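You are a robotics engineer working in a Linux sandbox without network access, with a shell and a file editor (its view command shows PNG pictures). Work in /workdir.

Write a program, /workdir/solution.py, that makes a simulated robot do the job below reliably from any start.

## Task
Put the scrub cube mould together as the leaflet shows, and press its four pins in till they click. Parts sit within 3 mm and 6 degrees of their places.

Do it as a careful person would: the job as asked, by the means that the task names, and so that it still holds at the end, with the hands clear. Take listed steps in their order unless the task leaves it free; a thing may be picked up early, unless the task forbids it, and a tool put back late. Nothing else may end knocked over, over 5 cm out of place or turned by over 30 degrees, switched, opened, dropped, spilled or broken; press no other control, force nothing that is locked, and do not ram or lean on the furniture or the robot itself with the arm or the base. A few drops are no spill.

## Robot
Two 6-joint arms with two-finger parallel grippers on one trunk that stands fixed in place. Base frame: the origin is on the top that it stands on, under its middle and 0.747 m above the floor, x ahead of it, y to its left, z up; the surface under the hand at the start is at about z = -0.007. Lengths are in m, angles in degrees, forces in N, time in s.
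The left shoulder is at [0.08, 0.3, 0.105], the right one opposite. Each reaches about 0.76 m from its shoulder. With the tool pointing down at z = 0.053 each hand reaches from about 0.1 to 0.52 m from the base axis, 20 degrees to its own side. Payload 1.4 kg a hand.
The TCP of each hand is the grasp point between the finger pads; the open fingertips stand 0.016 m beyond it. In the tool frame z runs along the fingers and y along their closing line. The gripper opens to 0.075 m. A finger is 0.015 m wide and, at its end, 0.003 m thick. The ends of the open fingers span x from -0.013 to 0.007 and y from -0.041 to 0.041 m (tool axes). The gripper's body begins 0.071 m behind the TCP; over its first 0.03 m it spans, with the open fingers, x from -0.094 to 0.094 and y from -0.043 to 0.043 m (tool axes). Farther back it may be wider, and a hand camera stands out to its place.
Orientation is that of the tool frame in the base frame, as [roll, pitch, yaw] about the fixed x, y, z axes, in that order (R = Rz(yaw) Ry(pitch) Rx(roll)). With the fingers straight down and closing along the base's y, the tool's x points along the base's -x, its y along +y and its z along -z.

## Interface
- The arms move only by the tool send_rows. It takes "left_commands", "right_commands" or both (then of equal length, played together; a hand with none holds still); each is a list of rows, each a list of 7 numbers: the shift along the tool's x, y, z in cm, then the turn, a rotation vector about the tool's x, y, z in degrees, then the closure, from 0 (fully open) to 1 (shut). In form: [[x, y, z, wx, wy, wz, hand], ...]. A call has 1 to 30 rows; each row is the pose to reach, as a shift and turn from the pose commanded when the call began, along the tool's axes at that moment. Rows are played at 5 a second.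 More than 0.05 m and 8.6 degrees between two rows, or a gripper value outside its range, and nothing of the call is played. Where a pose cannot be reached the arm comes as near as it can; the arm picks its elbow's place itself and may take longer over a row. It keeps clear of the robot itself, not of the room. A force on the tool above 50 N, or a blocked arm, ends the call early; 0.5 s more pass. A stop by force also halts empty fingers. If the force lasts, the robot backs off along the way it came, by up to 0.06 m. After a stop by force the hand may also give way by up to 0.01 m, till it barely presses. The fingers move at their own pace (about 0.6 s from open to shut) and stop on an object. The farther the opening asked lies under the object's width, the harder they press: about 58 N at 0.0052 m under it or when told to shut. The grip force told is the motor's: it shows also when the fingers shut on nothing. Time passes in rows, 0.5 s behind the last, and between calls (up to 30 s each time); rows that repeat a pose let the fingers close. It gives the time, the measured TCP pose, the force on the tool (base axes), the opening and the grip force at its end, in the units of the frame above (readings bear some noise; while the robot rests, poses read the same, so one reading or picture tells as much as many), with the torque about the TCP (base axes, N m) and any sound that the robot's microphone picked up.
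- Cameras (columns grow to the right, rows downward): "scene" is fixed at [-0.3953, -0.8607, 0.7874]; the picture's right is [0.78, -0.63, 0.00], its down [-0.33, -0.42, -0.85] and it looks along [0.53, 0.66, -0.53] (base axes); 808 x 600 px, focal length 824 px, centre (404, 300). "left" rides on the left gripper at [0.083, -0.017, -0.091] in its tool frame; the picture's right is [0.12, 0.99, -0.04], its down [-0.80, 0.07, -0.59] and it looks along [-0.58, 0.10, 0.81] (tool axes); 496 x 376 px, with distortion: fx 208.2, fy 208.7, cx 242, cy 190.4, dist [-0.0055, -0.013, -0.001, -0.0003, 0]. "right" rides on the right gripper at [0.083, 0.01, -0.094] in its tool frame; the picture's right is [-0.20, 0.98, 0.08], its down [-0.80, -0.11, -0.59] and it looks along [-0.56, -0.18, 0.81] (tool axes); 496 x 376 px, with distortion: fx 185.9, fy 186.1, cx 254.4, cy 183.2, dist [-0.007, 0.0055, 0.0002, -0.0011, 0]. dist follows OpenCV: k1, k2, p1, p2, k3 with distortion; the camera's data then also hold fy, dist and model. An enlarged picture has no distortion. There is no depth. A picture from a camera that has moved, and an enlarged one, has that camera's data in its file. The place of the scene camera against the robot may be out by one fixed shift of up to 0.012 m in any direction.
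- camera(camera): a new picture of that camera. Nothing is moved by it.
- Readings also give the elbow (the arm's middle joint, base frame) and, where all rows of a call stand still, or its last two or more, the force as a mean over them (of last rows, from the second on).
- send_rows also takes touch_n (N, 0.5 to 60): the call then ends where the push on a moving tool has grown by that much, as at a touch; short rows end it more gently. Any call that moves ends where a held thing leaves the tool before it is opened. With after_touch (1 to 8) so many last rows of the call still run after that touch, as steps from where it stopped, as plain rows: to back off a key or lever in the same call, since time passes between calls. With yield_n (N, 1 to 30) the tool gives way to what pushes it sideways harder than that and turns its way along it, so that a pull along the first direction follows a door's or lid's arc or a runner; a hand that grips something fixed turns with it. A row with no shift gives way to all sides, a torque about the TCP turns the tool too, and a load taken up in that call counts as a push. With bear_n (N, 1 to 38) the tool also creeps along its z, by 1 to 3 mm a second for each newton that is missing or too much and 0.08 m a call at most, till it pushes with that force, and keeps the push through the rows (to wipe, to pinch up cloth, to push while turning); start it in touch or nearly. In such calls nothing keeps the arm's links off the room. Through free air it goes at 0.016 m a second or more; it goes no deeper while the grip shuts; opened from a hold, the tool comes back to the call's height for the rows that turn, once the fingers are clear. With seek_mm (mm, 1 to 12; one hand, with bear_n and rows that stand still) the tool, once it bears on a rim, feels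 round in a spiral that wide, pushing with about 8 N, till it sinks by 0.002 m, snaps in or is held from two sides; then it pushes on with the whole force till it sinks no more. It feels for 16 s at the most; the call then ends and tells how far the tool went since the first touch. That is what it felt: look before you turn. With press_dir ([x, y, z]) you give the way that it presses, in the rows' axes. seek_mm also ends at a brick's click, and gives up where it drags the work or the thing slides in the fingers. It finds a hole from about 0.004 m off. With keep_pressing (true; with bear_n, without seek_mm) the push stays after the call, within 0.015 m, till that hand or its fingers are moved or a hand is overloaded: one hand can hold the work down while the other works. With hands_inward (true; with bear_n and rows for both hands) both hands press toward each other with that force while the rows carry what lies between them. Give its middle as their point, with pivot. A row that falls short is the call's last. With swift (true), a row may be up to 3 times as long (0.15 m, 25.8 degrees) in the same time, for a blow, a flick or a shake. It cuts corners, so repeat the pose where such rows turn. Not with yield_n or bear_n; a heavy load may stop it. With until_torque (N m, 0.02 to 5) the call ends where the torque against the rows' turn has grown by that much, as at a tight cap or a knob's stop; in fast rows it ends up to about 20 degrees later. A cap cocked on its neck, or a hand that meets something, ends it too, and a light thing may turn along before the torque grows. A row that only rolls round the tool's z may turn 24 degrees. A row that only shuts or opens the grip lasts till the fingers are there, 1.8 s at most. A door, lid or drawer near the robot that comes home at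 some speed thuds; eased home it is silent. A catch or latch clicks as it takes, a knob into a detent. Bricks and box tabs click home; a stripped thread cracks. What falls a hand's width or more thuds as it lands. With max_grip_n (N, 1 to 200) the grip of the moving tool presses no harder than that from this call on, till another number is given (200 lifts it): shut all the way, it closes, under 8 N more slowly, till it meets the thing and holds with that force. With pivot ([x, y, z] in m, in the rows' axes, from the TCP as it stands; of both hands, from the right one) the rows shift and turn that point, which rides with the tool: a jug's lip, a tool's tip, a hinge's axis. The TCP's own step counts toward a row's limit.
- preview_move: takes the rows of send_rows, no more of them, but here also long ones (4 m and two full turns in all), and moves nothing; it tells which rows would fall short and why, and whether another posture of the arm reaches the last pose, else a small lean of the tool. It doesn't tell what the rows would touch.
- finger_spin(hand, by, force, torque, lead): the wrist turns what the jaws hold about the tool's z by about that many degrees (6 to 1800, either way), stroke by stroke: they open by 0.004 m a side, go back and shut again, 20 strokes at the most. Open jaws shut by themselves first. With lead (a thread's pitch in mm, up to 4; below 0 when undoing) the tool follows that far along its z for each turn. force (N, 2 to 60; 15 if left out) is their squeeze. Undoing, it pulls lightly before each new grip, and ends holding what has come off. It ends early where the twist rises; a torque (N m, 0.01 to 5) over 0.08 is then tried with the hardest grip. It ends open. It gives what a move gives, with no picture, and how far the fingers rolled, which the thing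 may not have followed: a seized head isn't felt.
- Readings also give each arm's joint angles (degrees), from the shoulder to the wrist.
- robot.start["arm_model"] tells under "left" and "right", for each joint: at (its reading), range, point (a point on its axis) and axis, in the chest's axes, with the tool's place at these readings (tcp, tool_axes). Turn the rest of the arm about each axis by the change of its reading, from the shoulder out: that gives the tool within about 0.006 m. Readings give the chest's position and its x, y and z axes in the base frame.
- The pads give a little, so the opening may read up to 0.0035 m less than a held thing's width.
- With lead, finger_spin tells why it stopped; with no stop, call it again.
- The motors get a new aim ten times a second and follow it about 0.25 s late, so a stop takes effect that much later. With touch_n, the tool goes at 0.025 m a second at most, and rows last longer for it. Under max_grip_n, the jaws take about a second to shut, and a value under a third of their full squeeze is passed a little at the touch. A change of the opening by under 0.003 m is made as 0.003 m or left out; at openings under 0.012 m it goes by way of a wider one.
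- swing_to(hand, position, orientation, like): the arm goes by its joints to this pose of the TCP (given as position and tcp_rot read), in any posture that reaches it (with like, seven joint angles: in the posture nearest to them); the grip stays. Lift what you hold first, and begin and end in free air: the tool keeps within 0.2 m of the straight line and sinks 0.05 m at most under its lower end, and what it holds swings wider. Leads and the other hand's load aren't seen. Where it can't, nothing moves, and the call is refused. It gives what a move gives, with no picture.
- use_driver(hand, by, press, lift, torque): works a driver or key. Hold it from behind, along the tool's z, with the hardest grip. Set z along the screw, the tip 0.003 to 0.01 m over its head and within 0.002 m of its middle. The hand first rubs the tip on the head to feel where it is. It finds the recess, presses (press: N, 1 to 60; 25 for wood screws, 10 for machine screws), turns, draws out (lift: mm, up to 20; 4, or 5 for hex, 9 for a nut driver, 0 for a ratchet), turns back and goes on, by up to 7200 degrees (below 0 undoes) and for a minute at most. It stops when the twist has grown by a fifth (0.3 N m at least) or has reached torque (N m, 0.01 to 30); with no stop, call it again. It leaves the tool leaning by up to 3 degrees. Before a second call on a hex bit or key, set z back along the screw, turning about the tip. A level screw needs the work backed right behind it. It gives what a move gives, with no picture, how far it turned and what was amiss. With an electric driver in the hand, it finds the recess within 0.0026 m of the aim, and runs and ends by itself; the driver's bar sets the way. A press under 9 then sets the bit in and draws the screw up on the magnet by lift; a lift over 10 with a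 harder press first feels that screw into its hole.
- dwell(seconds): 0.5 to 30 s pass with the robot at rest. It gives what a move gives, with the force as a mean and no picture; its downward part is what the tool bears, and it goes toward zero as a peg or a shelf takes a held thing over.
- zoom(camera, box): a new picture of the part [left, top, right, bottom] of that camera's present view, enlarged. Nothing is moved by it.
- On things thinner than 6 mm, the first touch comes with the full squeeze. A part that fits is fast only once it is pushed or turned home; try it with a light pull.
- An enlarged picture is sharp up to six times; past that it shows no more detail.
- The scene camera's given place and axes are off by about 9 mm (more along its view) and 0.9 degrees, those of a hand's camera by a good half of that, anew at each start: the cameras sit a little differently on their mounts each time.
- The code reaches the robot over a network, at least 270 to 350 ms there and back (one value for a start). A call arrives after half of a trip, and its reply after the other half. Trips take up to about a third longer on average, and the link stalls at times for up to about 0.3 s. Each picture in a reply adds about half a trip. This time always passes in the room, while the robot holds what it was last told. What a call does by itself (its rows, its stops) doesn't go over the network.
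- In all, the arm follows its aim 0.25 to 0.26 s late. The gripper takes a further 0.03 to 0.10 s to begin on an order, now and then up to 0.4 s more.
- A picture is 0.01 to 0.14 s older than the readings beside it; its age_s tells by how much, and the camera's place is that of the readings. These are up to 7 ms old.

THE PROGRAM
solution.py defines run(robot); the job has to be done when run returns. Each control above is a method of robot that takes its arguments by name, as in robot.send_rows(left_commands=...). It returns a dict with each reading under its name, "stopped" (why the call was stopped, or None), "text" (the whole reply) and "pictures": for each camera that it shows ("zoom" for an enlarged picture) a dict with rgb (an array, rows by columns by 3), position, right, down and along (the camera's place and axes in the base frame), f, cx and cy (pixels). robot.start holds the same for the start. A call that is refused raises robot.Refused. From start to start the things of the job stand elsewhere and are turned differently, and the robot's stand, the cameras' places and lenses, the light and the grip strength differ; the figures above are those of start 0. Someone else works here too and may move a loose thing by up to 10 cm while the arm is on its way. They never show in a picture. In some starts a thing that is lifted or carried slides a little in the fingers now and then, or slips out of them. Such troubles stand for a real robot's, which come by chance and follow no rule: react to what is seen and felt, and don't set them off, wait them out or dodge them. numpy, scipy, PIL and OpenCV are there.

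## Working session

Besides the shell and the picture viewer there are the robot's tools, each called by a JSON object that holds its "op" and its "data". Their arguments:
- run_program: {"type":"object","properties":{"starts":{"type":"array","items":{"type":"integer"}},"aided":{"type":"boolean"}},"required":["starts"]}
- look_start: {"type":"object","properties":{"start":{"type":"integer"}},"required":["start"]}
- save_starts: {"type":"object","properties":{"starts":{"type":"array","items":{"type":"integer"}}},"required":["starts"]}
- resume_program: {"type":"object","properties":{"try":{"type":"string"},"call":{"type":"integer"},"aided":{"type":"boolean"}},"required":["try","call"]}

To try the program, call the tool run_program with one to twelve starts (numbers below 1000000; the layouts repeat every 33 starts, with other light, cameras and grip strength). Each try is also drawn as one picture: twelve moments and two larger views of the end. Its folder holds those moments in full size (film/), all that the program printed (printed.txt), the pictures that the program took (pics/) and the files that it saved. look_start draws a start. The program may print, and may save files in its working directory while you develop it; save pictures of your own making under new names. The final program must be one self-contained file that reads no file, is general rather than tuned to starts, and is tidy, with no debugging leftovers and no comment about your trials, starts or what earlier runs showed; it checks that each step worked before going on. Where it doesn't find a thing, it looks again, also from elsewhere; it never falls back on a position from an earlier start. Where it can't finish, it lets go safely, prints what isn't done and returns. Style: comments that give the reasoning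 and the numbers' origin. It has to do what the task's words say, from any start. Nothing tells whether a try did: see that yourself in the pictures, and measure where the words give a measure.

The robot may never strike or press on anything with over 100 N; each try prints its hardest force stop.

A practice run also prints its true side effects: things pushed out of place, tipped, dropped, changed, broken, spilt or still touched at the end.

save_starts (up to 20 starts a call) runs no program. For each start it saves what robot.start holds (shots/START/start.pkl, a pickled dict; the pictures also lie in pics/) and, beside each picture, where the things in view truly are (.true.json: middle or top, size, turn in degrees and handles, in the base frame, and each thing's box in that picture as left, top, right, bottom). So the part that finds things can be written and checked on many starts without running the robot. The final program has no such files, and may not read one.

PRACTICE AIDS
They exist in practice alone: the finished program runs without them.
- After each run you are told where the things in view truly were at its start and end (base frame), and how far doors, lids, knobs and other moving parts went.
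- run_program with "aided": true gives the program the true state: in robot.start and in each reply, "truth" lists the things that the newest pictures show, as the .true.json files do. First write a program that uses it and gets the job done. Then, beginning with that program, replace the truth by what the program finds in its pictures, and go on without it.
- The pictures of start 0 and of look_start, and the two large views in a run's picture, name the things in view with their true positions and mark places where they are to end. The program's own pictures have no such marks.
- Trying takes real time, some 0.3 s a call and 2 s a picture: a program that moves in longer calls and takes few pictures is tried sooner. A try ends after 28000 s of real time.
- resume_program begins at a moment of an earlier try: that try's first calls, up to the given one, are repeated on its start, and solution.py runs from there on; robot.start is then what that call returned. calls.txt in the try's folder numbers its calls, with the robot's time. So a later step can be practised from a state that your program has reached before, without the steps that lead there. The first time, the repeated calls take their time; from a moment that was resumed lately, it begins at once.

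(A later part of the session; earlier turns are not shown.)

View /workdir/v/a.png

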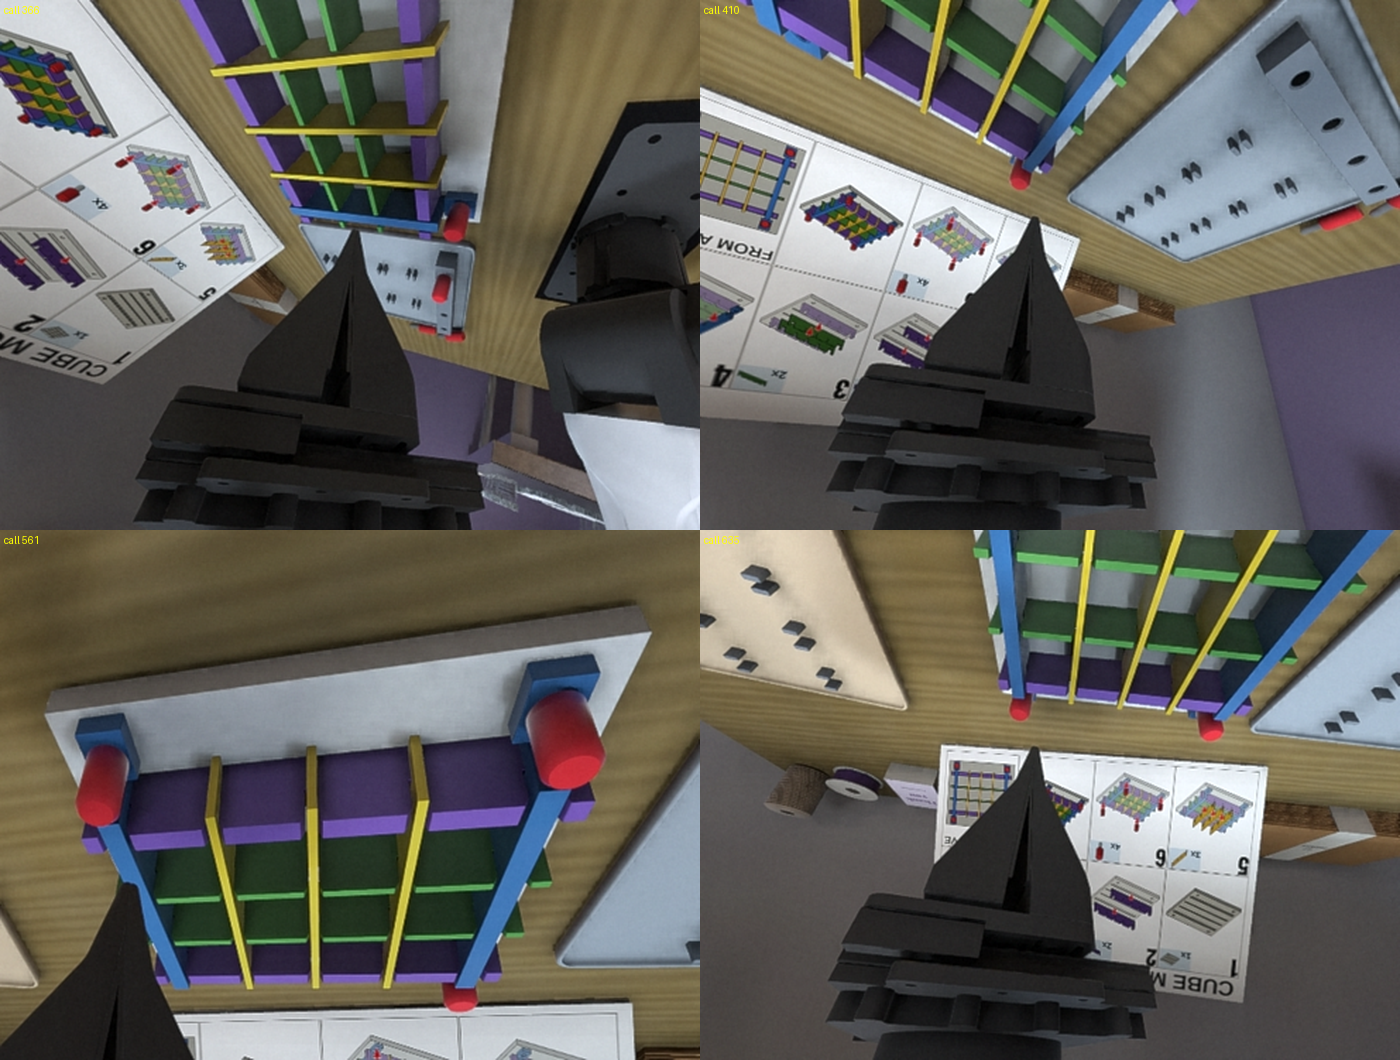

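{"op": "run_program", "data": {"starts": [144,145,146,147,148,149,150,151,152,153,154], "aided": false}}

```text
start 144: the program ran to its end; ended at 1231 s after 602 calls; force stops 0; side effects: none; picture: runs/034_start144/film.png
truly, at the start (base frame, m): side wall middle [0.37, 0.227, 0.026], turned -94.0 degrees; side wall middle [0.413, 0.224, 0.026], turned 86.0 degrees; long divider middle [0.284, 0.234, 0.026], turned -94.0 degrees; long divider middle [0.327, 0.23, 0.026], turned -94.0 degrees; end wall middle [0.34, -0.33, 0.021], turned 84.0 degrees; end wall middle [0.388, -0.336, 0.021], turned 84.0 degrees; cross divider middle [0.211, -0.316, 0.021], turned 84.0 degrees; cross divider middle [0.254, -0.321, 0.021], turned 102.0 degrees; cross divider middle [0.296, -0.325, 0.021], turned 84.0 degrees; locking pin middle [0.193, 0.309, 0.007], turned 173.0 degrees; locking pin middle [0.312, 0.364, 0.01], turned -26.0 degrees; locking pin middle [0.234, 0.212, 0.032], turned -94.0 degrees; locking pin middle [0.23, 0.162, 0.032], turned -94.0 degrees; mould end tray middle [0.3, -0.326, 0.007], turned -96.0 degrees; mould side tray middle [0.324, 0.23, 0.012], turned -94.0 degrees; card pack middle [0.611, -0.301, 0.013], turned -97.0 degrees
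truly, at the end (base frame, m): side wall middle [0.357, -0.029, 0.029], turned 86.0 degrees; side wall middle [0.231, -0.019, 0.029], turned -95.0 degrees; long divider middle [0.274, -0.023, 0.029], turned 86.0 degrees; long divider middle [0.314, -0.026, 0.029], turned -94.0 degrees; end wall middle [0.287, -0.107, 0.034], turned -5.0 degrees; end wall middle [0.3, 0.058, 0.034], turned 175.0 degrees; cross divider middle [0.297, 0.016, 0.034], turned 175.0 degrees; cross divider middle [0.29, -0.064, 0.034], turned 175.0 degrees; cross divider middle [0.293, -0.024, 0.034], turned -5.0 degrees; locking pin middle [0.388, 0.052, 0.032], turned 34.0 degrees; locking pin middle [0.212, 0.066, 0.032], turned 21.0 degrees; locking pin middle [0.375, -0.114, 0.032], turned -171.0 degrees; locking pin middle [0.199, -0.101, 0.032], turned -175.0 degrees; mould end tray middle [0.3, -0.326, 0.007], turned -96.0 degrees; mould side tray middle [0.323, 0.231, 0.012], turned -94.0 degrees
Done: the mould is together and its four pins are home.

start 145: the program ran to its end; ended at 1686 s after 725 calls; force stops 0; side effects: none; picture: runs/034_start145/film.png
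truly, at the start (base frame, m): side wall middle [0.309, 0.258, 0.022], turned -84.0 degrees; side wall middle [0.349, 0.262, 0.022], turned 96.0 degrees; long divider middle [0.228, 0.25, 0.022], turned -84.0 degrees; long divider middle [0.269, 0.254, 0.022], turned -84.0 degrees; end wall middle [0.372, -0.291, 0.017], turned 88.0 degrees; end wall middle [0.417, -0.293, 0.017], turned 88.0 degrees; cross divider middle [0.25, -0.286, 0.017], turned 88.0 degrees; cross divider middle [0.308, -0.279, 0.017], turned -93.0 degrees; cross divider middle [0.331, -0.289, 0.017], turned 88.0 degrees; locking pin middle [0.168, 0.369, 0.004], turned 93.0 degrees; locking pin middle [0.224, 0.374, 0.004], turned 15.0 degrees; locking pin middle [0.137, 0.226, 0.004], turned -100.0 degrees; locking pin middle [0.191, 0.175, 0.028], turned -84.0 degrees; mould end tray middle [0.335, -0.289, 0.005], turned -92.0 degrees; mould side tray middle [0.266, 0.253, 0.009], turned -84.0 degrees; mailer bundle middle [0.564, 0.419, 0.019], turned -80.0 degrees
truly, at the end (base frame, m): side wall middle [0.221, -0.006, 0.025], turned -83.0 degrees; side wall middle [0.339, 0.007, 0.025], turned -83.0 degrees; long divider middle [0.261, -0.002, 0.025], turned -83.0 degrees; long divider middle [0.299, 0.002, 0.025], turned -83.0 degrees; end wall middle [0.289, -0.077, 0.029], turned -173.0 degrees; end wall middle [0.271, 0.077, 0.029], turned 7.0 degrees; cross divider middle [0.28, 0.0, 0.029], turned -174.0 degrees; cross divider middle [0.284, -0.037, 0.029], turned 7.0 degrees; cross divider middle [0.276, 0.037, 0.029], turned 7.0 degrees; locking pin middle [0.189, 0.069, 0.028], turned 71.0 degrees; locking pin middle [0.353, 0.087, 0.028], turned 178.0 degrees; locking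 pin middle [0.207, -0.086, 0.028], turned 175.0 degrees; locking pin middle [0.371, -0.067, 0.028], turned -168.0 degrees; mould side tray middle [0.266, 0.253, 0.009], turned -84.0 degrees; mould end tray middle [0.337, -0.288, 0.005], turned -93.0 degrees
Done: the mould is together and its four pins are home.

start 146: the program ran to its end; ended at 1298 s after 627 calls; force stops 1, the hardest at 50 N; side effects: none; picture: runs/034_start146/film.png
truly, at the start (base frame, m): side wall middle [0.341, 0.465, 0.028], turned -87.0 degrees; side wall middle [0.386, 0.468, 0.028], turned 93.0 degrees; long divider middle [0.252, 0.461, 0.028], turned -87.0 degrees; long divider middle [0.296, 0.463, 0.028], turned -87.0 degrees; end wall middle [0.336, -0.094, 0.023], turned 83.0 degrees; end wall middle [0.386, -0.1, 0.023], turned 83.0 degrees; cross divider middle [0.201, -0.078, 0.023], turned 83.0 degrees; cross divider middle [0.259, -0.074, 0.023], turned 86.0 degrees; cross divider middle [0.29, -0.089, 0.023], turned 83.0 degrees; locking pin middle [0.215, 0.561, 0.013], turned -98.0 degrees; locking pin middle [0.16, 0.52, 0.013], turned -40.0 degrees; locking pin middle [0.156, 0.435, 0.008], turned 175.0 degrees; locking pin middle [0.205, 0.38, 0.035], turned -87.0 degrees; mould side tray middle [0.293, 0.463, 0.014], turned -87.0 degrees; mould end tray middle [0.294, -0.089, 0.008], turned -97.0 degrees; twine spool middle [0.684, -0.273, 0.041], turned -87.0 degrees
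truly, at the end (base frame, m): side wall middle [0.229, 0.204, 0.031], turned 93.0 degrees; side wall middle [0.361, 0.211, 0.031], turned -87.0 degrees; long divider middle [0.274, 0.206, 0.031], turned 93.0 degrees; long divider middle [0.316, 0.209, 0.031], turned 93.0 degrees; end wall middle [0.29, 0.294, 0.036], turned -177.0 degrees; end wall middle [0.299, 0.121, 0.036], turned 3.0 degrees; cross divider middle [0.297, 0.165, 0.036], turned -177.0 degrees; cross divider middle [0.295, 0.207, 0.036], turned -177.0 degrees; cross divider middle [0.293, 0.249, 0.036], turned -177.0 degrees; locking pin middle [0.391, 0.126, 0.035], turned -65.0 degrees; locking pin middle [0.382, 0.299, 0.035], turned -28.0 degrees; locking pin middle [0.207, 0.116, 0.035], turned 152.0 degrees; locking pin middle [0.198, 0.289, 0.035], turned -65.0 degrees; mould side tray middle [0.293, 0.463, 0.014], turned -87.0 degrees; mould base middle [0.295, 0.208, 0.008], turned -87.0 degrees
Done: the mould is together and its four pins are home.

start 147: the program ran to its end; ended at 1137 s after 594 calls; force stops 0; side effects: none; picture: runs/034_start147/film.png
truly, at the start (base frame, m): side wall middle [0.367, 0.298, 0.019], turned -96.0 degrees; side wall middle [0.411, 0.294, 0.019], turned 84.0 degrees; long divider middle [0.281, 0.307, 0.019], turned -96.0 degrees; long divider middle [0.324, 0.303, 0.019], turned -96.0 degrees; end wall middle [0.32, -0.241, 0.014], turned 83.0 degrees; end wall middle [0.368, -0.247, 0.014], turned 83.0 degrees; cross divider middle [0.19, -0.224, 0.014], turned 69.0 degrees; cross divider middle [0.233, -0.23, 0.014], turned 83.0 degrees; cross divider middle [0.276, -0.235, 0.014], turned 83.0 degrees; locking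 pin middle [0.187, 0.398, 0.0], turned 173.0 degrees; locking pin middle [0.235, 0.338, 0.026], turned 75.0 degrees; locking pin middle [0.162, 0.308, 0.0], turned -11.0 degrees; locking pin middle [0.225, 0.237, 0.026], turned -96.0 degrees; mould side tray middle [0.321, 0.303, 0.006], turned -96.0 degrees; mould end tray middle [0.28, -0.236, 0.001], turned -97.0 degrees; card pack middle [0.604, -0.28, 0.007], turned -103.0 degrees
truly, at the end (base frame, m): side wall middle [0.22, 0.057, 0.022], turned -96.0 degrees; side wall middle [0.346, 0.044, 0.022], turned -96.0 degrees; long divider middle [0.303, 0.048, 0.022], turned 84.0 degrees; long divider middle [0.263, 0.053, 0.022], turned 84.0 degrees; end wall middle [0.293, 0.134, 0.027], turned -6.0 degrees; end wall middle [0.274, -0.033, 0.027], turned -6.0 degrees; cross divider middle [0.288, 0.09, 0.027], turned 174.0 degrees; cross divider middle [0.284, 0.05, 0.027], turned -6.0 degrees; cross divider middle [0.279, 0.011, 0.027], turned -6.0 degrees; locking pin middle [0.204, 0.144, 0.026], turned 61.0 degrees; locking pin middle [0.186, -0.023, 0.026], turned -84.0 degrees; locking pin middle [0.363, -0.042, 0.026], turned 26.0 degrees; locking pin middle [0.381, 0.125, 0.026], turned -71.0 degrees; mould side tray middle [0.321, 0.303, 0.006], turned -96.0 degrees; mould end tray middle [0.281, -0.236, 0.001], turned -97.0 degrees
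Done: the mould is together and its four pins are home.

start 148: the program ran to its end; ended at 1181 s after 577 calls; force stops 0; side effects: none; picture: runs/034_start148/film.png
truly, at the start (base frame, m): side wall middle [0.35, 0.304, 0.023], turned -95.0 degrees; side wall middle [0.39, 0.3, 0.023], turned 85.0 degrees; long divider middle [0.27, 0.311, 0.023], turned -95.0 degrees; long divider middle [0.31, 0.307, 0.023], turned -95.0 degrees; end wall middle [0.291, -0.249, 0.018], turned 93.0 degrees; end wall middle [0.336, -0.246, 0.018], turned 93.0 degrees; cross divider middle [0.169, -0.255, 0.018], turned 93.0 degrees; cross divider middle [0.194, -0.245, 0.018], turned 89.0 degrees; cross divider middle [0.249, -0.251, 0.018], turned 93.0 degrees; locking pin middle [0.231, 0.385, 0.029], turned 172.0 degrees; locking pin middle [0.227, 0.339, 0.029], turned -9.0 degrees; locking pin middle [0.25, 0.301, 0.01], turned 67.0 degrees; locking pin middle [0.218, 0.245, 0.029], turned -95.0 degrees; mould side tray middle [0.307, 0.308, 0.01], turned -95.0 degrees; ribbon reel middle [0.522, -0.385, 0.01], turned -124.0 degrees; mould end tray middle [0.253, -0.251, 0.006], turned -87.0 degrees
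truly, at the end (base frame, m): side wall middle [0.213, 0.06, 0.026], turned -95.0 degrees; side wall middle [0.331, 0.049, 0.026], turned -95.0 degrees; long divider middle [0.291, 0.053, 0.026], turned -95.0 degrees; long divider middle [0.253, 0.057, 0.026], turned 85.0 degrees; end wall middle [0.28, 0.132, 0.031], turned -5.0 degrees; end wall middle [0.265, -0.023, 0.031], turned -6.0 degrees; cross divider middle [0.268, 0.018, 0.031], turned -5.0 degrees; cross divider middle [0.272, 0.055, 0.031], turned -5.0 degrees; cross divider middle [0.276, 0.092, 0.031], turned -5.0 degrees; locking pin middle [0.361, 0.125, 0.029], turned 177.0 degrees; locking pin middle [0.197, 0.14, 0.029], turned -10.0 degrees; locking pin middle [0.347, -0.031, 0.029], turned -146.0 degrees; locking pin middle [0.182, -0.015, 0.029], turned 105.0 degrees; mould side tray middle [0.307, 0.308, 0.01], turned -95.0 degrees; mould end tray middle [0.253, -0.251, 0.006], turned -87.0 degrees
Done: the mould is together and its four pins are home.

start 149: the program ran to its end; ended at 1191 s after 595 calls; force stops 1, the hardest at 50 N; side effects: none; picture: runs/034_start149/film.png
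truly, at the start (base frame, m): side wall middle [0.359, 0.291, 0.028], turned -90.0 degrees; side wall middle [0.422, 0.279, 0.028], turned 91.0 degrees; long divider middle [0.269, 0.291, 0.028], turned -90.0 degrees; long divider middle [0.314, 0.291, 0.028], turned -90.0 degrees; end wall middle [0.37, -0.223, 0.023], turned 88.0 degrees; end wall middle [0.421, -0.225, 0.023], turned 88.0 degrees; cross divider middle [0.234, -0.218, 0.023], turned 88.0 degrees; cross divider middle [0.279, -0.22, 0.023], turned 88.0 degrees; cross divider middle [0.324, -0.221, 0.023], turned 88.0 degrees; locking pin middle [0.202, 0.385, 0.035], turned 81.0 degrees; locking pin middle [0.347, 0.468, 0.009], turned -100.0 degrees; locking pin middle [0.197, 0.27, 0.031], turned 146.0 degrees; locking pin middle [0.219, 0.212, 0.035], turned -90.0 degrees; mould side tray middle [0.311, 0.291, 0.014], turned -90.0 degrees; mould end tray middle [0.329, -0.221, 0.009], turned -92.0 degrees; ribbon reel middle [0.607, -0.405, 0.014], turned -31.0 degrees
truly, at the end (base frame, m): side wall middle [0.234, 0.036, 0.032], turned 90.0 degrees; side wall middle [0.366, 0.036, 0.032], turned -90.0 degrees; long divider middle [0.279, 0.036, 0.032], turned 90.0 degrees; long divider middle [0.321, 0.036, 0.032], turned -90.0 degrees; end wall middle [0.3, 0.123, 0.037], turned 0.0 degrees; end wall middle [0.3, -0.051, 0.037], turned 0.0 degrees; cross divider middle [0.3, -0.006, 0.037], turned 0.0 degrees; cross divider middle [0.299, 0.036, 0.037], turned 0.0 degrees; cross divider middle [0.3, 0.078, 0.037], turned 0.0 degrees; locking pin middle [0.207, -0.051, 0.035], turned -94.0 degrees; locking pin middle [0.208, 0.123, 0.035], turned 56.0 degrees; locking pin middle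 [0.391, -0.051, 0.036], turned 60.0 degrees; locking pin middle [0.392, 0.123, 0.035], turned -71.0 degrees; mould side tray middle [0.311, 0.291, 0.014], turned -90.0 degrees; mould end tray middle [0.328, -0.221, 0.009], turned -92.0 degrees
Done: the mould is together and its four pins are home.

start 150: the program ran to its end; ended at 1291 s after 624 calls; force stops 0; side effects: none; picture: runs/034_start150/film.png
truly, at the start (base frame, m): side wall middle [0.329, 0.293, 0.019], turned -87.0 degrees; side wall middle [0.372, 0.295, 0.019], turned 93.0 degrees; long divider middle [0.243, 0.289, 0.019], turned -87.0 degrees; long divider middle [0.286, 0.291, 0.019], turned -87.0 degrees; end wall middle [0.348, -0.231, 0.014], turned 89.0 degrees; end wall middle [0.396, -0.231, 0.014], turned 89.0 degrees; cross divider middle [0.217, -0.229, 0.014], turned 89.0 degrees; cross divider middle [0.26, -0.229, 0.014], turned -108.0 degrees; cross divider middle [0.303, -0.23, 0.014], turned 89.0 degrees; locking pin middle [0.21, 0.413, 0.004], turned 155.0 degrees; locking pin middle [0.133, 0.27, -0.001], turned 93.0 degrees; locking pin middle [0.198, 0.212, 0.025], turned -87.0 degrees; mould end tray middle [0.307, -0.23, 0.0], turned -91.0 degrees; mould side tray middle [0.283, 0.291, 0.005], turned -87.0 degrees; card pack middle [0.618, -0.236, 0.006], turned -95.0 degrees; ribbon reel middle [0.63, -0.379, 0.004], turned -73.0 degrees
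truly, at the end (base frame, m): side wall middle [0.221, 0.031, 0.022], turned 93.0 degrees; side wall middle [0.347, 0.038, 0.022], turned 93.0 degrees; long divider middle [0.264, 0.034, 0.022], turned -87.0 degrees; long divider middle [0.304, 0.036, 0.022], turned -87.0 degrees; end wall middle [0.279, 0.118, 0.027], turned 3.0 degrees; end wall middle [0.289, -0.048, 0.027], turned -177.0 degrees; cross divider middle [0.284, 0.035, 0.027], turned 3.0 degrees; cross divider middle [0.286, -0.005, 0.027], turned -177.0 degrees; cross divider middle [0.282, 0.075, 0.027], turned 3.0 degrees; locking pin middle [0.377, -0.044, 0.025], turned -123.0 degrees; locking pin middle [0.2, -0.054, 0.025], turned 59.0 degrees; locking pin middle [0.191, 0.113, 0.025], turned 157.0 degrees; mould side tray middle [0.281, 0.291, 0.005], turned -87.0 degrees; mould end tray middle [0.307, -0.23, 0.0], turned -91.0 degrees
truly, parts that move: brown carton back bottom flap turns from 90 (shut) to 0 (open) degrees: 0 at the start, 0 to 0 on the way, 0 at the end
Done: the mould is together and its four pins are home.

start 151: the program ran to its end; ended at 1259 s after 600 calls; force stops 0; side effects: none; picture: runs/034_start151/film.png
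truly, at the start (base frame, m): side wall middle [0.349, 0.257, 0.022], turned -91.0 degrees; side wall middle [0.392, 0.256, 0.022], turned 90.0 degrees; long divider middle [0.264, 0.258, 0.022], turned -91.0 degrees; long divider middle [0.307, 0.258, 0.022], turned -91.0 degrees; end wall middle [0.344, -0.244, 0.017], turned 88.0 degrees; end wall middle [0.391, -0.246, 0.017], turned 88.0 degrees; cross divider middle [0.215, -0.241, 0.017], turned 88.0 degrees; cross divider middle [0.258, -0.242, 0.017], turned 88.0 degrees; cross divider middle [0.3, -0.243, 0.017], turned 88.0 degrees; locking pin middle [0.233, 0.361, 0.009], turned -89.0 degrees; locking pin middle [0.284, 0.383, 0.003], turned -165.0 degrees; locking pin middle [0.217, 0.234, 0.028], turned 85.0 degrees; locking pin middle [0.216, 0.185, 0.028], turned -91.0 degrees; mould end tray middle [0.304, -0.243, 0.004], turned -92.0 degrees; mould side tray middle [0.304, 0.258, 0.009], turned -91.0 degrees; card pack middle [0.611, -0.293, 0.011], turned -86.0 degrees
truly, at the end (base frame, m): side wall middle [0.351, 0.002, 0.025], turned 90.0 degrees; side wall middle [0.226, 0.003, 0.025], turned -90.0 degrees; long divider middle [0.269, 0.003, 0.025], turned 90.0 degrees; long divider middle [0.308, 0.003, 0.025], turned -90.0 degrees; end wall middle [0.288, -0.079, 0.03], turned 0.0 degrees; end wall middle [0.289, 0.084, 0.03], turned 0.0 degrees; cross divider middle [0.288, 0.003, 0.03], turned 0.0 degrees; cross divider middle [0.289, 0.043, 0.03], turned 0.0 degrees; cross divider middle [0.288, -0.037, 0.03], turned 0.0 degrees; locking pin middle [0.201, -0.079, 0.028], turned 76.0 degrees; locking pin middle [0.202, 0.085, 0.028], turned -154.0 degrees; locking pin middle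 [0.376, 0.084, 0.028], turned 87.0 degrees; locking pin middle [0.375, -0.08, 0.029], turned -179.0 degrees; mould side tray middle [0.305, 0.255, 0.009], turned -91.0 degrees; mould end tray middle [0.305, -0.243, 0.004], turned -92.0 degrees
Done: the mould is together and its four pins are home.

start 152: the program ran to its end; ended at 1439 s after 820 calls; force stops 0; side effects: none; picture: runs/034_start152/film.png
truly, at the start (base frame, m): side wall middle [0.322, 0.294, 0.021], turned -84.0 degrees; side wall middle [0.366, 0.299, 0.021], turned 96.0 degrees; long divider middle [0.235, 0.285, 0.021], turned -84.0 degrees; long divider middle [0.279, 0.289, 0.021], turned -84.0 degrees; end wall middle [0.385, -0.26, 0.016], turned 77.0 degrees; end wall middle [0.433, -0.27, 0.016], turned 77.0 degrees; cross divider middle [0.256, -0.231, 0.016], turned 77.0 degrees; cross divider middle [0.299, -0.24, 0.016], turned 77.0 degrees; cross divider middle [0.342, -0.25, 0.016], turned 77.0 degrees; locking pin middle [0.201, 0.383, 0.007], turned -95.0 degrees; locking pin middle [0.164, 0.298, 0.01], turned 7.0 degrees; locking pin middle [0.189, 0.254, 0.028], turned -110.0 degrees; locking pin middle [0.194, 0.204, 0.028], turned -84.0 degrees; mould end tray middle [0.345, -0.251, 0.002], turned -103.0 degrees; mould side tray middle [0.276, 0.289, 0.007], turned -84.0 degrees; mailer bundle middle [0.577, 0.473, 0.073], turned -86.0 degrees
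truly, at the end (base frame, m): side wall middle [0.226, 0.027, 0.024], turned 96.0 degrees; side wall middle [0.354, 0.041, 0.024], turned 96.0 degrees; long divider middle [0.311, 0.036, 0.024], turned -84.0 degrees; long divider middle [0.27, 0.032, 0.024], turned -84.0 degrees; end wall middle [0.282, 0.118, 0.029], turned 6.0 degrees; end wall middle [0.3, -0.05, 0.029], turned 6.0 degrees; cross divider middle [0.295, -0.007, 0.029], turned 6.0 degrees; cross divider middle [0.286, 0.075, 0.029], turned 6.0 degrees; cross divider middle [0.291, 0.034, 0.029], turned 6.0 degrees; locking pin middle [0.21, -0.059, 0.028], turned 133.0 degrees; locking pin middle [0.371, 0.128, 0.028], turned 167.0 degrees; locking pin middle [0.388, -0.041, 0.028], turned -163.0 degrees; locking pin middle [0.192, 0.109, 0.028], turned 110.0 degrees; mould side tray middle [0.283, 0.296, 0.007], turned -87.0 degrees; mould end tray middle [0.344, -0.25, 0.002], turned -102.0 degrees
Done: the mould is together and its four pins are home.

start 153: the program ran to its end; ended at 1309 s after 665 calls; force stops 0; side effects: none; picture: runs/034_start153/film.png
truly, at the start (base frame, m): side wall middle [0.333, 0.222, 0.018], turned -90.0 degrees; side wall middle [0.375, 0.221, 0.018], turned 90.0 degrees; long divider middle [0.25, 0.222, 0.018], turned -90.0 degrees; long divider middle [0.292, 0.222, 0.018], turned -90.0 degrees; end wall middle [0.346, -0.298, 0.013], turned 90.0 degrees; end wall middle [0.393, -0.298, 0.013], turned 90.0 degrees; cross divider middle [0.22, -0.299, 0.013], turned 90.0 degrees; cross divider middle [0.262, -0.299, 0.013], turned 90.0 degrees; cross divider middle [0.303, -0.298, 0.013], turned 90.0 degrees; locking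 pin middle [0.224, 0.36, -0.001], turned -173.0 degrees; locking pin middle [0.204, 0.247, 0.024], turned -90.0 degrees; locking pin middle [0.145, 0.247, -0.001], turned -125.0 degrees; locking pin middle [0.203, 0.15, 0.024], turned -90.0 degrees; mould end tray middle [0.307, -0.298, 0.0], turned -90.0 degrees; mould side tray middle [0.289, 0.222, 0.005], turned -90.0 degrees; mailer bundle middle [0.607, 0.383, 0.074], turned -93.0 degrees
truly, at the end (base frame, m): side wall middle [0.337, -0.033, 0.021], turned 90.0 degrees; side wall middle [0.214, -0.033, 0.021], turned -90.0 degrees; long divider middle [0.295, -0.033, 0.021], turned -90.0 degrees; long divider middle [0.256, -0.033, 0.021], turned -90.0 degrees; end wall middle [0.275, -0.113, 0.026], turned 0.0 degrees; end wall middle [0.276, 0.047, 0.026], turned 0.0 degrees; cross divider middle [0.275, 0.006, 0.026], turned 0.0 degrees; cross divider middle [0.275, -0.033, 0.026], turned 0.0 degrees; cross divider middle [0.276, -0.071, 0.026], turned 0.0 degrees; locking pin middle [0.191, 0.048, 0.024], turned 138.0 degrees; locking pin middle [0.361, 0.047, 0.024], turned -100.0 degrees; locking pin middle [0.189, -0.113, 0.024], turned 148.0 degrees; locking pin middle [0.36, -0.114, 0.024], turned 93.0 degrees; mould end tray middle [0.308, -0.298, 0.0], turned -90.0 degrees; mould side tray middle [0.289, 0.223, 0.005], turned -90.0 degrees
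Done: the mould is together and its four pins are home.

start 154: the program ran to its end; ended at 1325 s after 661 calls; force stops 0; side effects: none; picture: runs/034_start154/film.png
truly, at the start (base frame, m): side wall middle [0.379, 0.235, 0.022], turned -95.0 degrees; side wall middle [0.419, 0.231, 0.022], turned 85.0 degrees; long divider middle [0.299, 0.242, 0.022], turned -95.0 degrees; long divider middle [0.339, 0.238, 0.022], turned -95.0 degrees; end wall middle [0.327, -0.302, 0.017], turned 92.0 degrees; end wall middle [0.372, -0.3, 0.017], turned 92.0 degrees; cross divider middle [0.222, -0.295, 0.017], turned 90.0 degrees; cross divider middle [0.246, -0.306, 0.017], turned 92.0 degrees; cross divider middle [0.286, -0.304, 0.017], turned 92.0 degrees; locking pin middle [0.207, 0.326, 0.004], turned 178.0 degrees; locking pin middle [0.238, 0.282, 0.024], turned -75.0 degrees; locking pin middle [0.252, 0.222, 0.028], turned 113.0 degrees; mould side tray middle [0.336, 0.239, 0.009], turned -95.0 degrees; mould end tray middle [0.29, -0.304, 0.004], turned -88.0 degrees; ribbon reel middle [0.546, -0.476, 0.01], turned -108.0 degrees; card pack middle [0.639, -0.346, 0.011], turned -109.0 degrees
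truly, at the end (base frame, m): side wall middle [0.36, -0.019, 0.024], turned -95.0 degrees; side wall middle [0.243, -0.01, 0.024], turned -95.0 degrees; long divider middle [0.283, -0.013, 0.024], turned -95.0 degrees; long divider middle [0.321, -0.016, 0.024], turned 85.0 degrees; end wall middle [0.308, 0.063, 0.029], turned -5.0 degrees; end wall middle [0.296, -0.091, 0.029], turned -5.0 degrees; cross divider middle [0.299, -0.051, 0.029], turned 175.0 degrees; cross divider middle [0.305, 0.022, 0.029], turned 175.0 degrees; cross divider middle [0.302, -0.014, 0.029], turned 175.0 degrees; locking pin middle [0.227, 0.07, 0.028], turned 42.0 degrees; locking pin middle [0.214, -0.085, 0.028], turned 83.0 degrees; locking pin middle [0.377, -0.099, 0.028], turned 98.0 degrees; locking pin middle [0.39, 0.056, 0.028], turned -52.0 degrees; mould end tray middle [0.29, -0.304, 0.004], turned -88.0 degrees; mould side tray middle [0.336, 0.239, 0.009], turned -95.0 degrees
Done: the mould is together and its four pins are home.
```

```bash
cd /workdir; for d in runs/034_*; do echo "$d dwells: $(grep dwell $d/calls.txt | awk '{printf "%s ",$1}') swings: $(grep swing $d/calls.txt | awk '{printf "%s ",$1}')"; done; cat > insp.py <<'EOF'
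import glob,sys
from PIL import Image, ImageDraw
d='runs/'+sys.argv[1]
calls=[int(l.split()[0]) for l in open(d+'/calls.txt') if 'zoom' in l]
fs=sorted(glob.glob(d+'/pics/*_zoom.png'),key=lambda s:int(s.split('/')[-1].split('_')[0]))
pick=sorted(sorted([(c-p,c,f) for p,c,f in zip(calls,calls[1:],fs[1:]) if c>300])[-4:],key=lambda t:t[1])
W=Image.new('RGB',(2*560,2*424))
for i,(_,c,f) in enumerate(pick):
    im=Image.open(f).convert('RGB').resize((560,424),Image.LANCZOS); ImageDraw.Draw(im).text((4,4),'call %d'%c,fill=(255,255,0)); W.paste(im,((i%2)*560,(i//2)*424))
W.save(sys.argv[2])
EOF
python3 insp.py 034_start150 v/a.png
cat > rec.py <<'EOF'
"""the last three pictures before each recovery and two after"""
import glob,sys
from PIL import Image, ImageDraw
ims=[]
for d in sorted(glob.glob('runs/%s_*'%sys.argv[1])):
    L=[l.split() for l in open(d+'/calls.txt')]; calls=[int(l[0]) for l in L if 'zoom' in l]
    fs=sorted(glob.glob(d+'/pics/*_zoom.png'),key=lambda s:int(s.split('/')[-1].split('_')[0]))
    for w in [int(l[0]) for l in L if 'dwell' in l]:
        k=sum(c<w for c in calls)
        for j in range(k-3,k+2):
            j=min(j,len(fs)-1); im=Image.open(fs[j]).convert('RGB').resize((300,227),Image.LANCZOS); ImageDraw.Draw(im).text((4,4),'%s call %d (dwell %d)'%(d[14:],calls[j],w),fill=(255,255,0)); ims.append(im)
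W=Image.new('RGB',(1500,len(ims)//5*227))
for i,im in enumerate(ims): W.paste(im,((i%5)*300,(i//5)*227))
W.save(sys.argv[2])
EOF
python3 rec.py 034 v/b.png
```

```text
runs/034_start144 dwells: 471  swings: 1 3 
runs/034_start145 dwells: 485 629  swings: 1 4 486 488 630 632 
runs/034_start146 dwells: 474 512 545  swings: 1 4 475 478 
runs/034_start147 dwells:  swings: 1 3 
runs/034_start148 dwells:  swings: 1 3 
runs/034_start149 dwells: 439  swings: 1 3 440 442 
runs/034_start150 dwells:  swings: 1 3 
runs/034_start151 dwells:  swings: 1 3 
runs/034_start152 dwells: 269  swings: 1 3 
runs/034_start153 dwells:  swings: 1 3 
runs/034_start154 dwells: 80  swings: 1 4 
```

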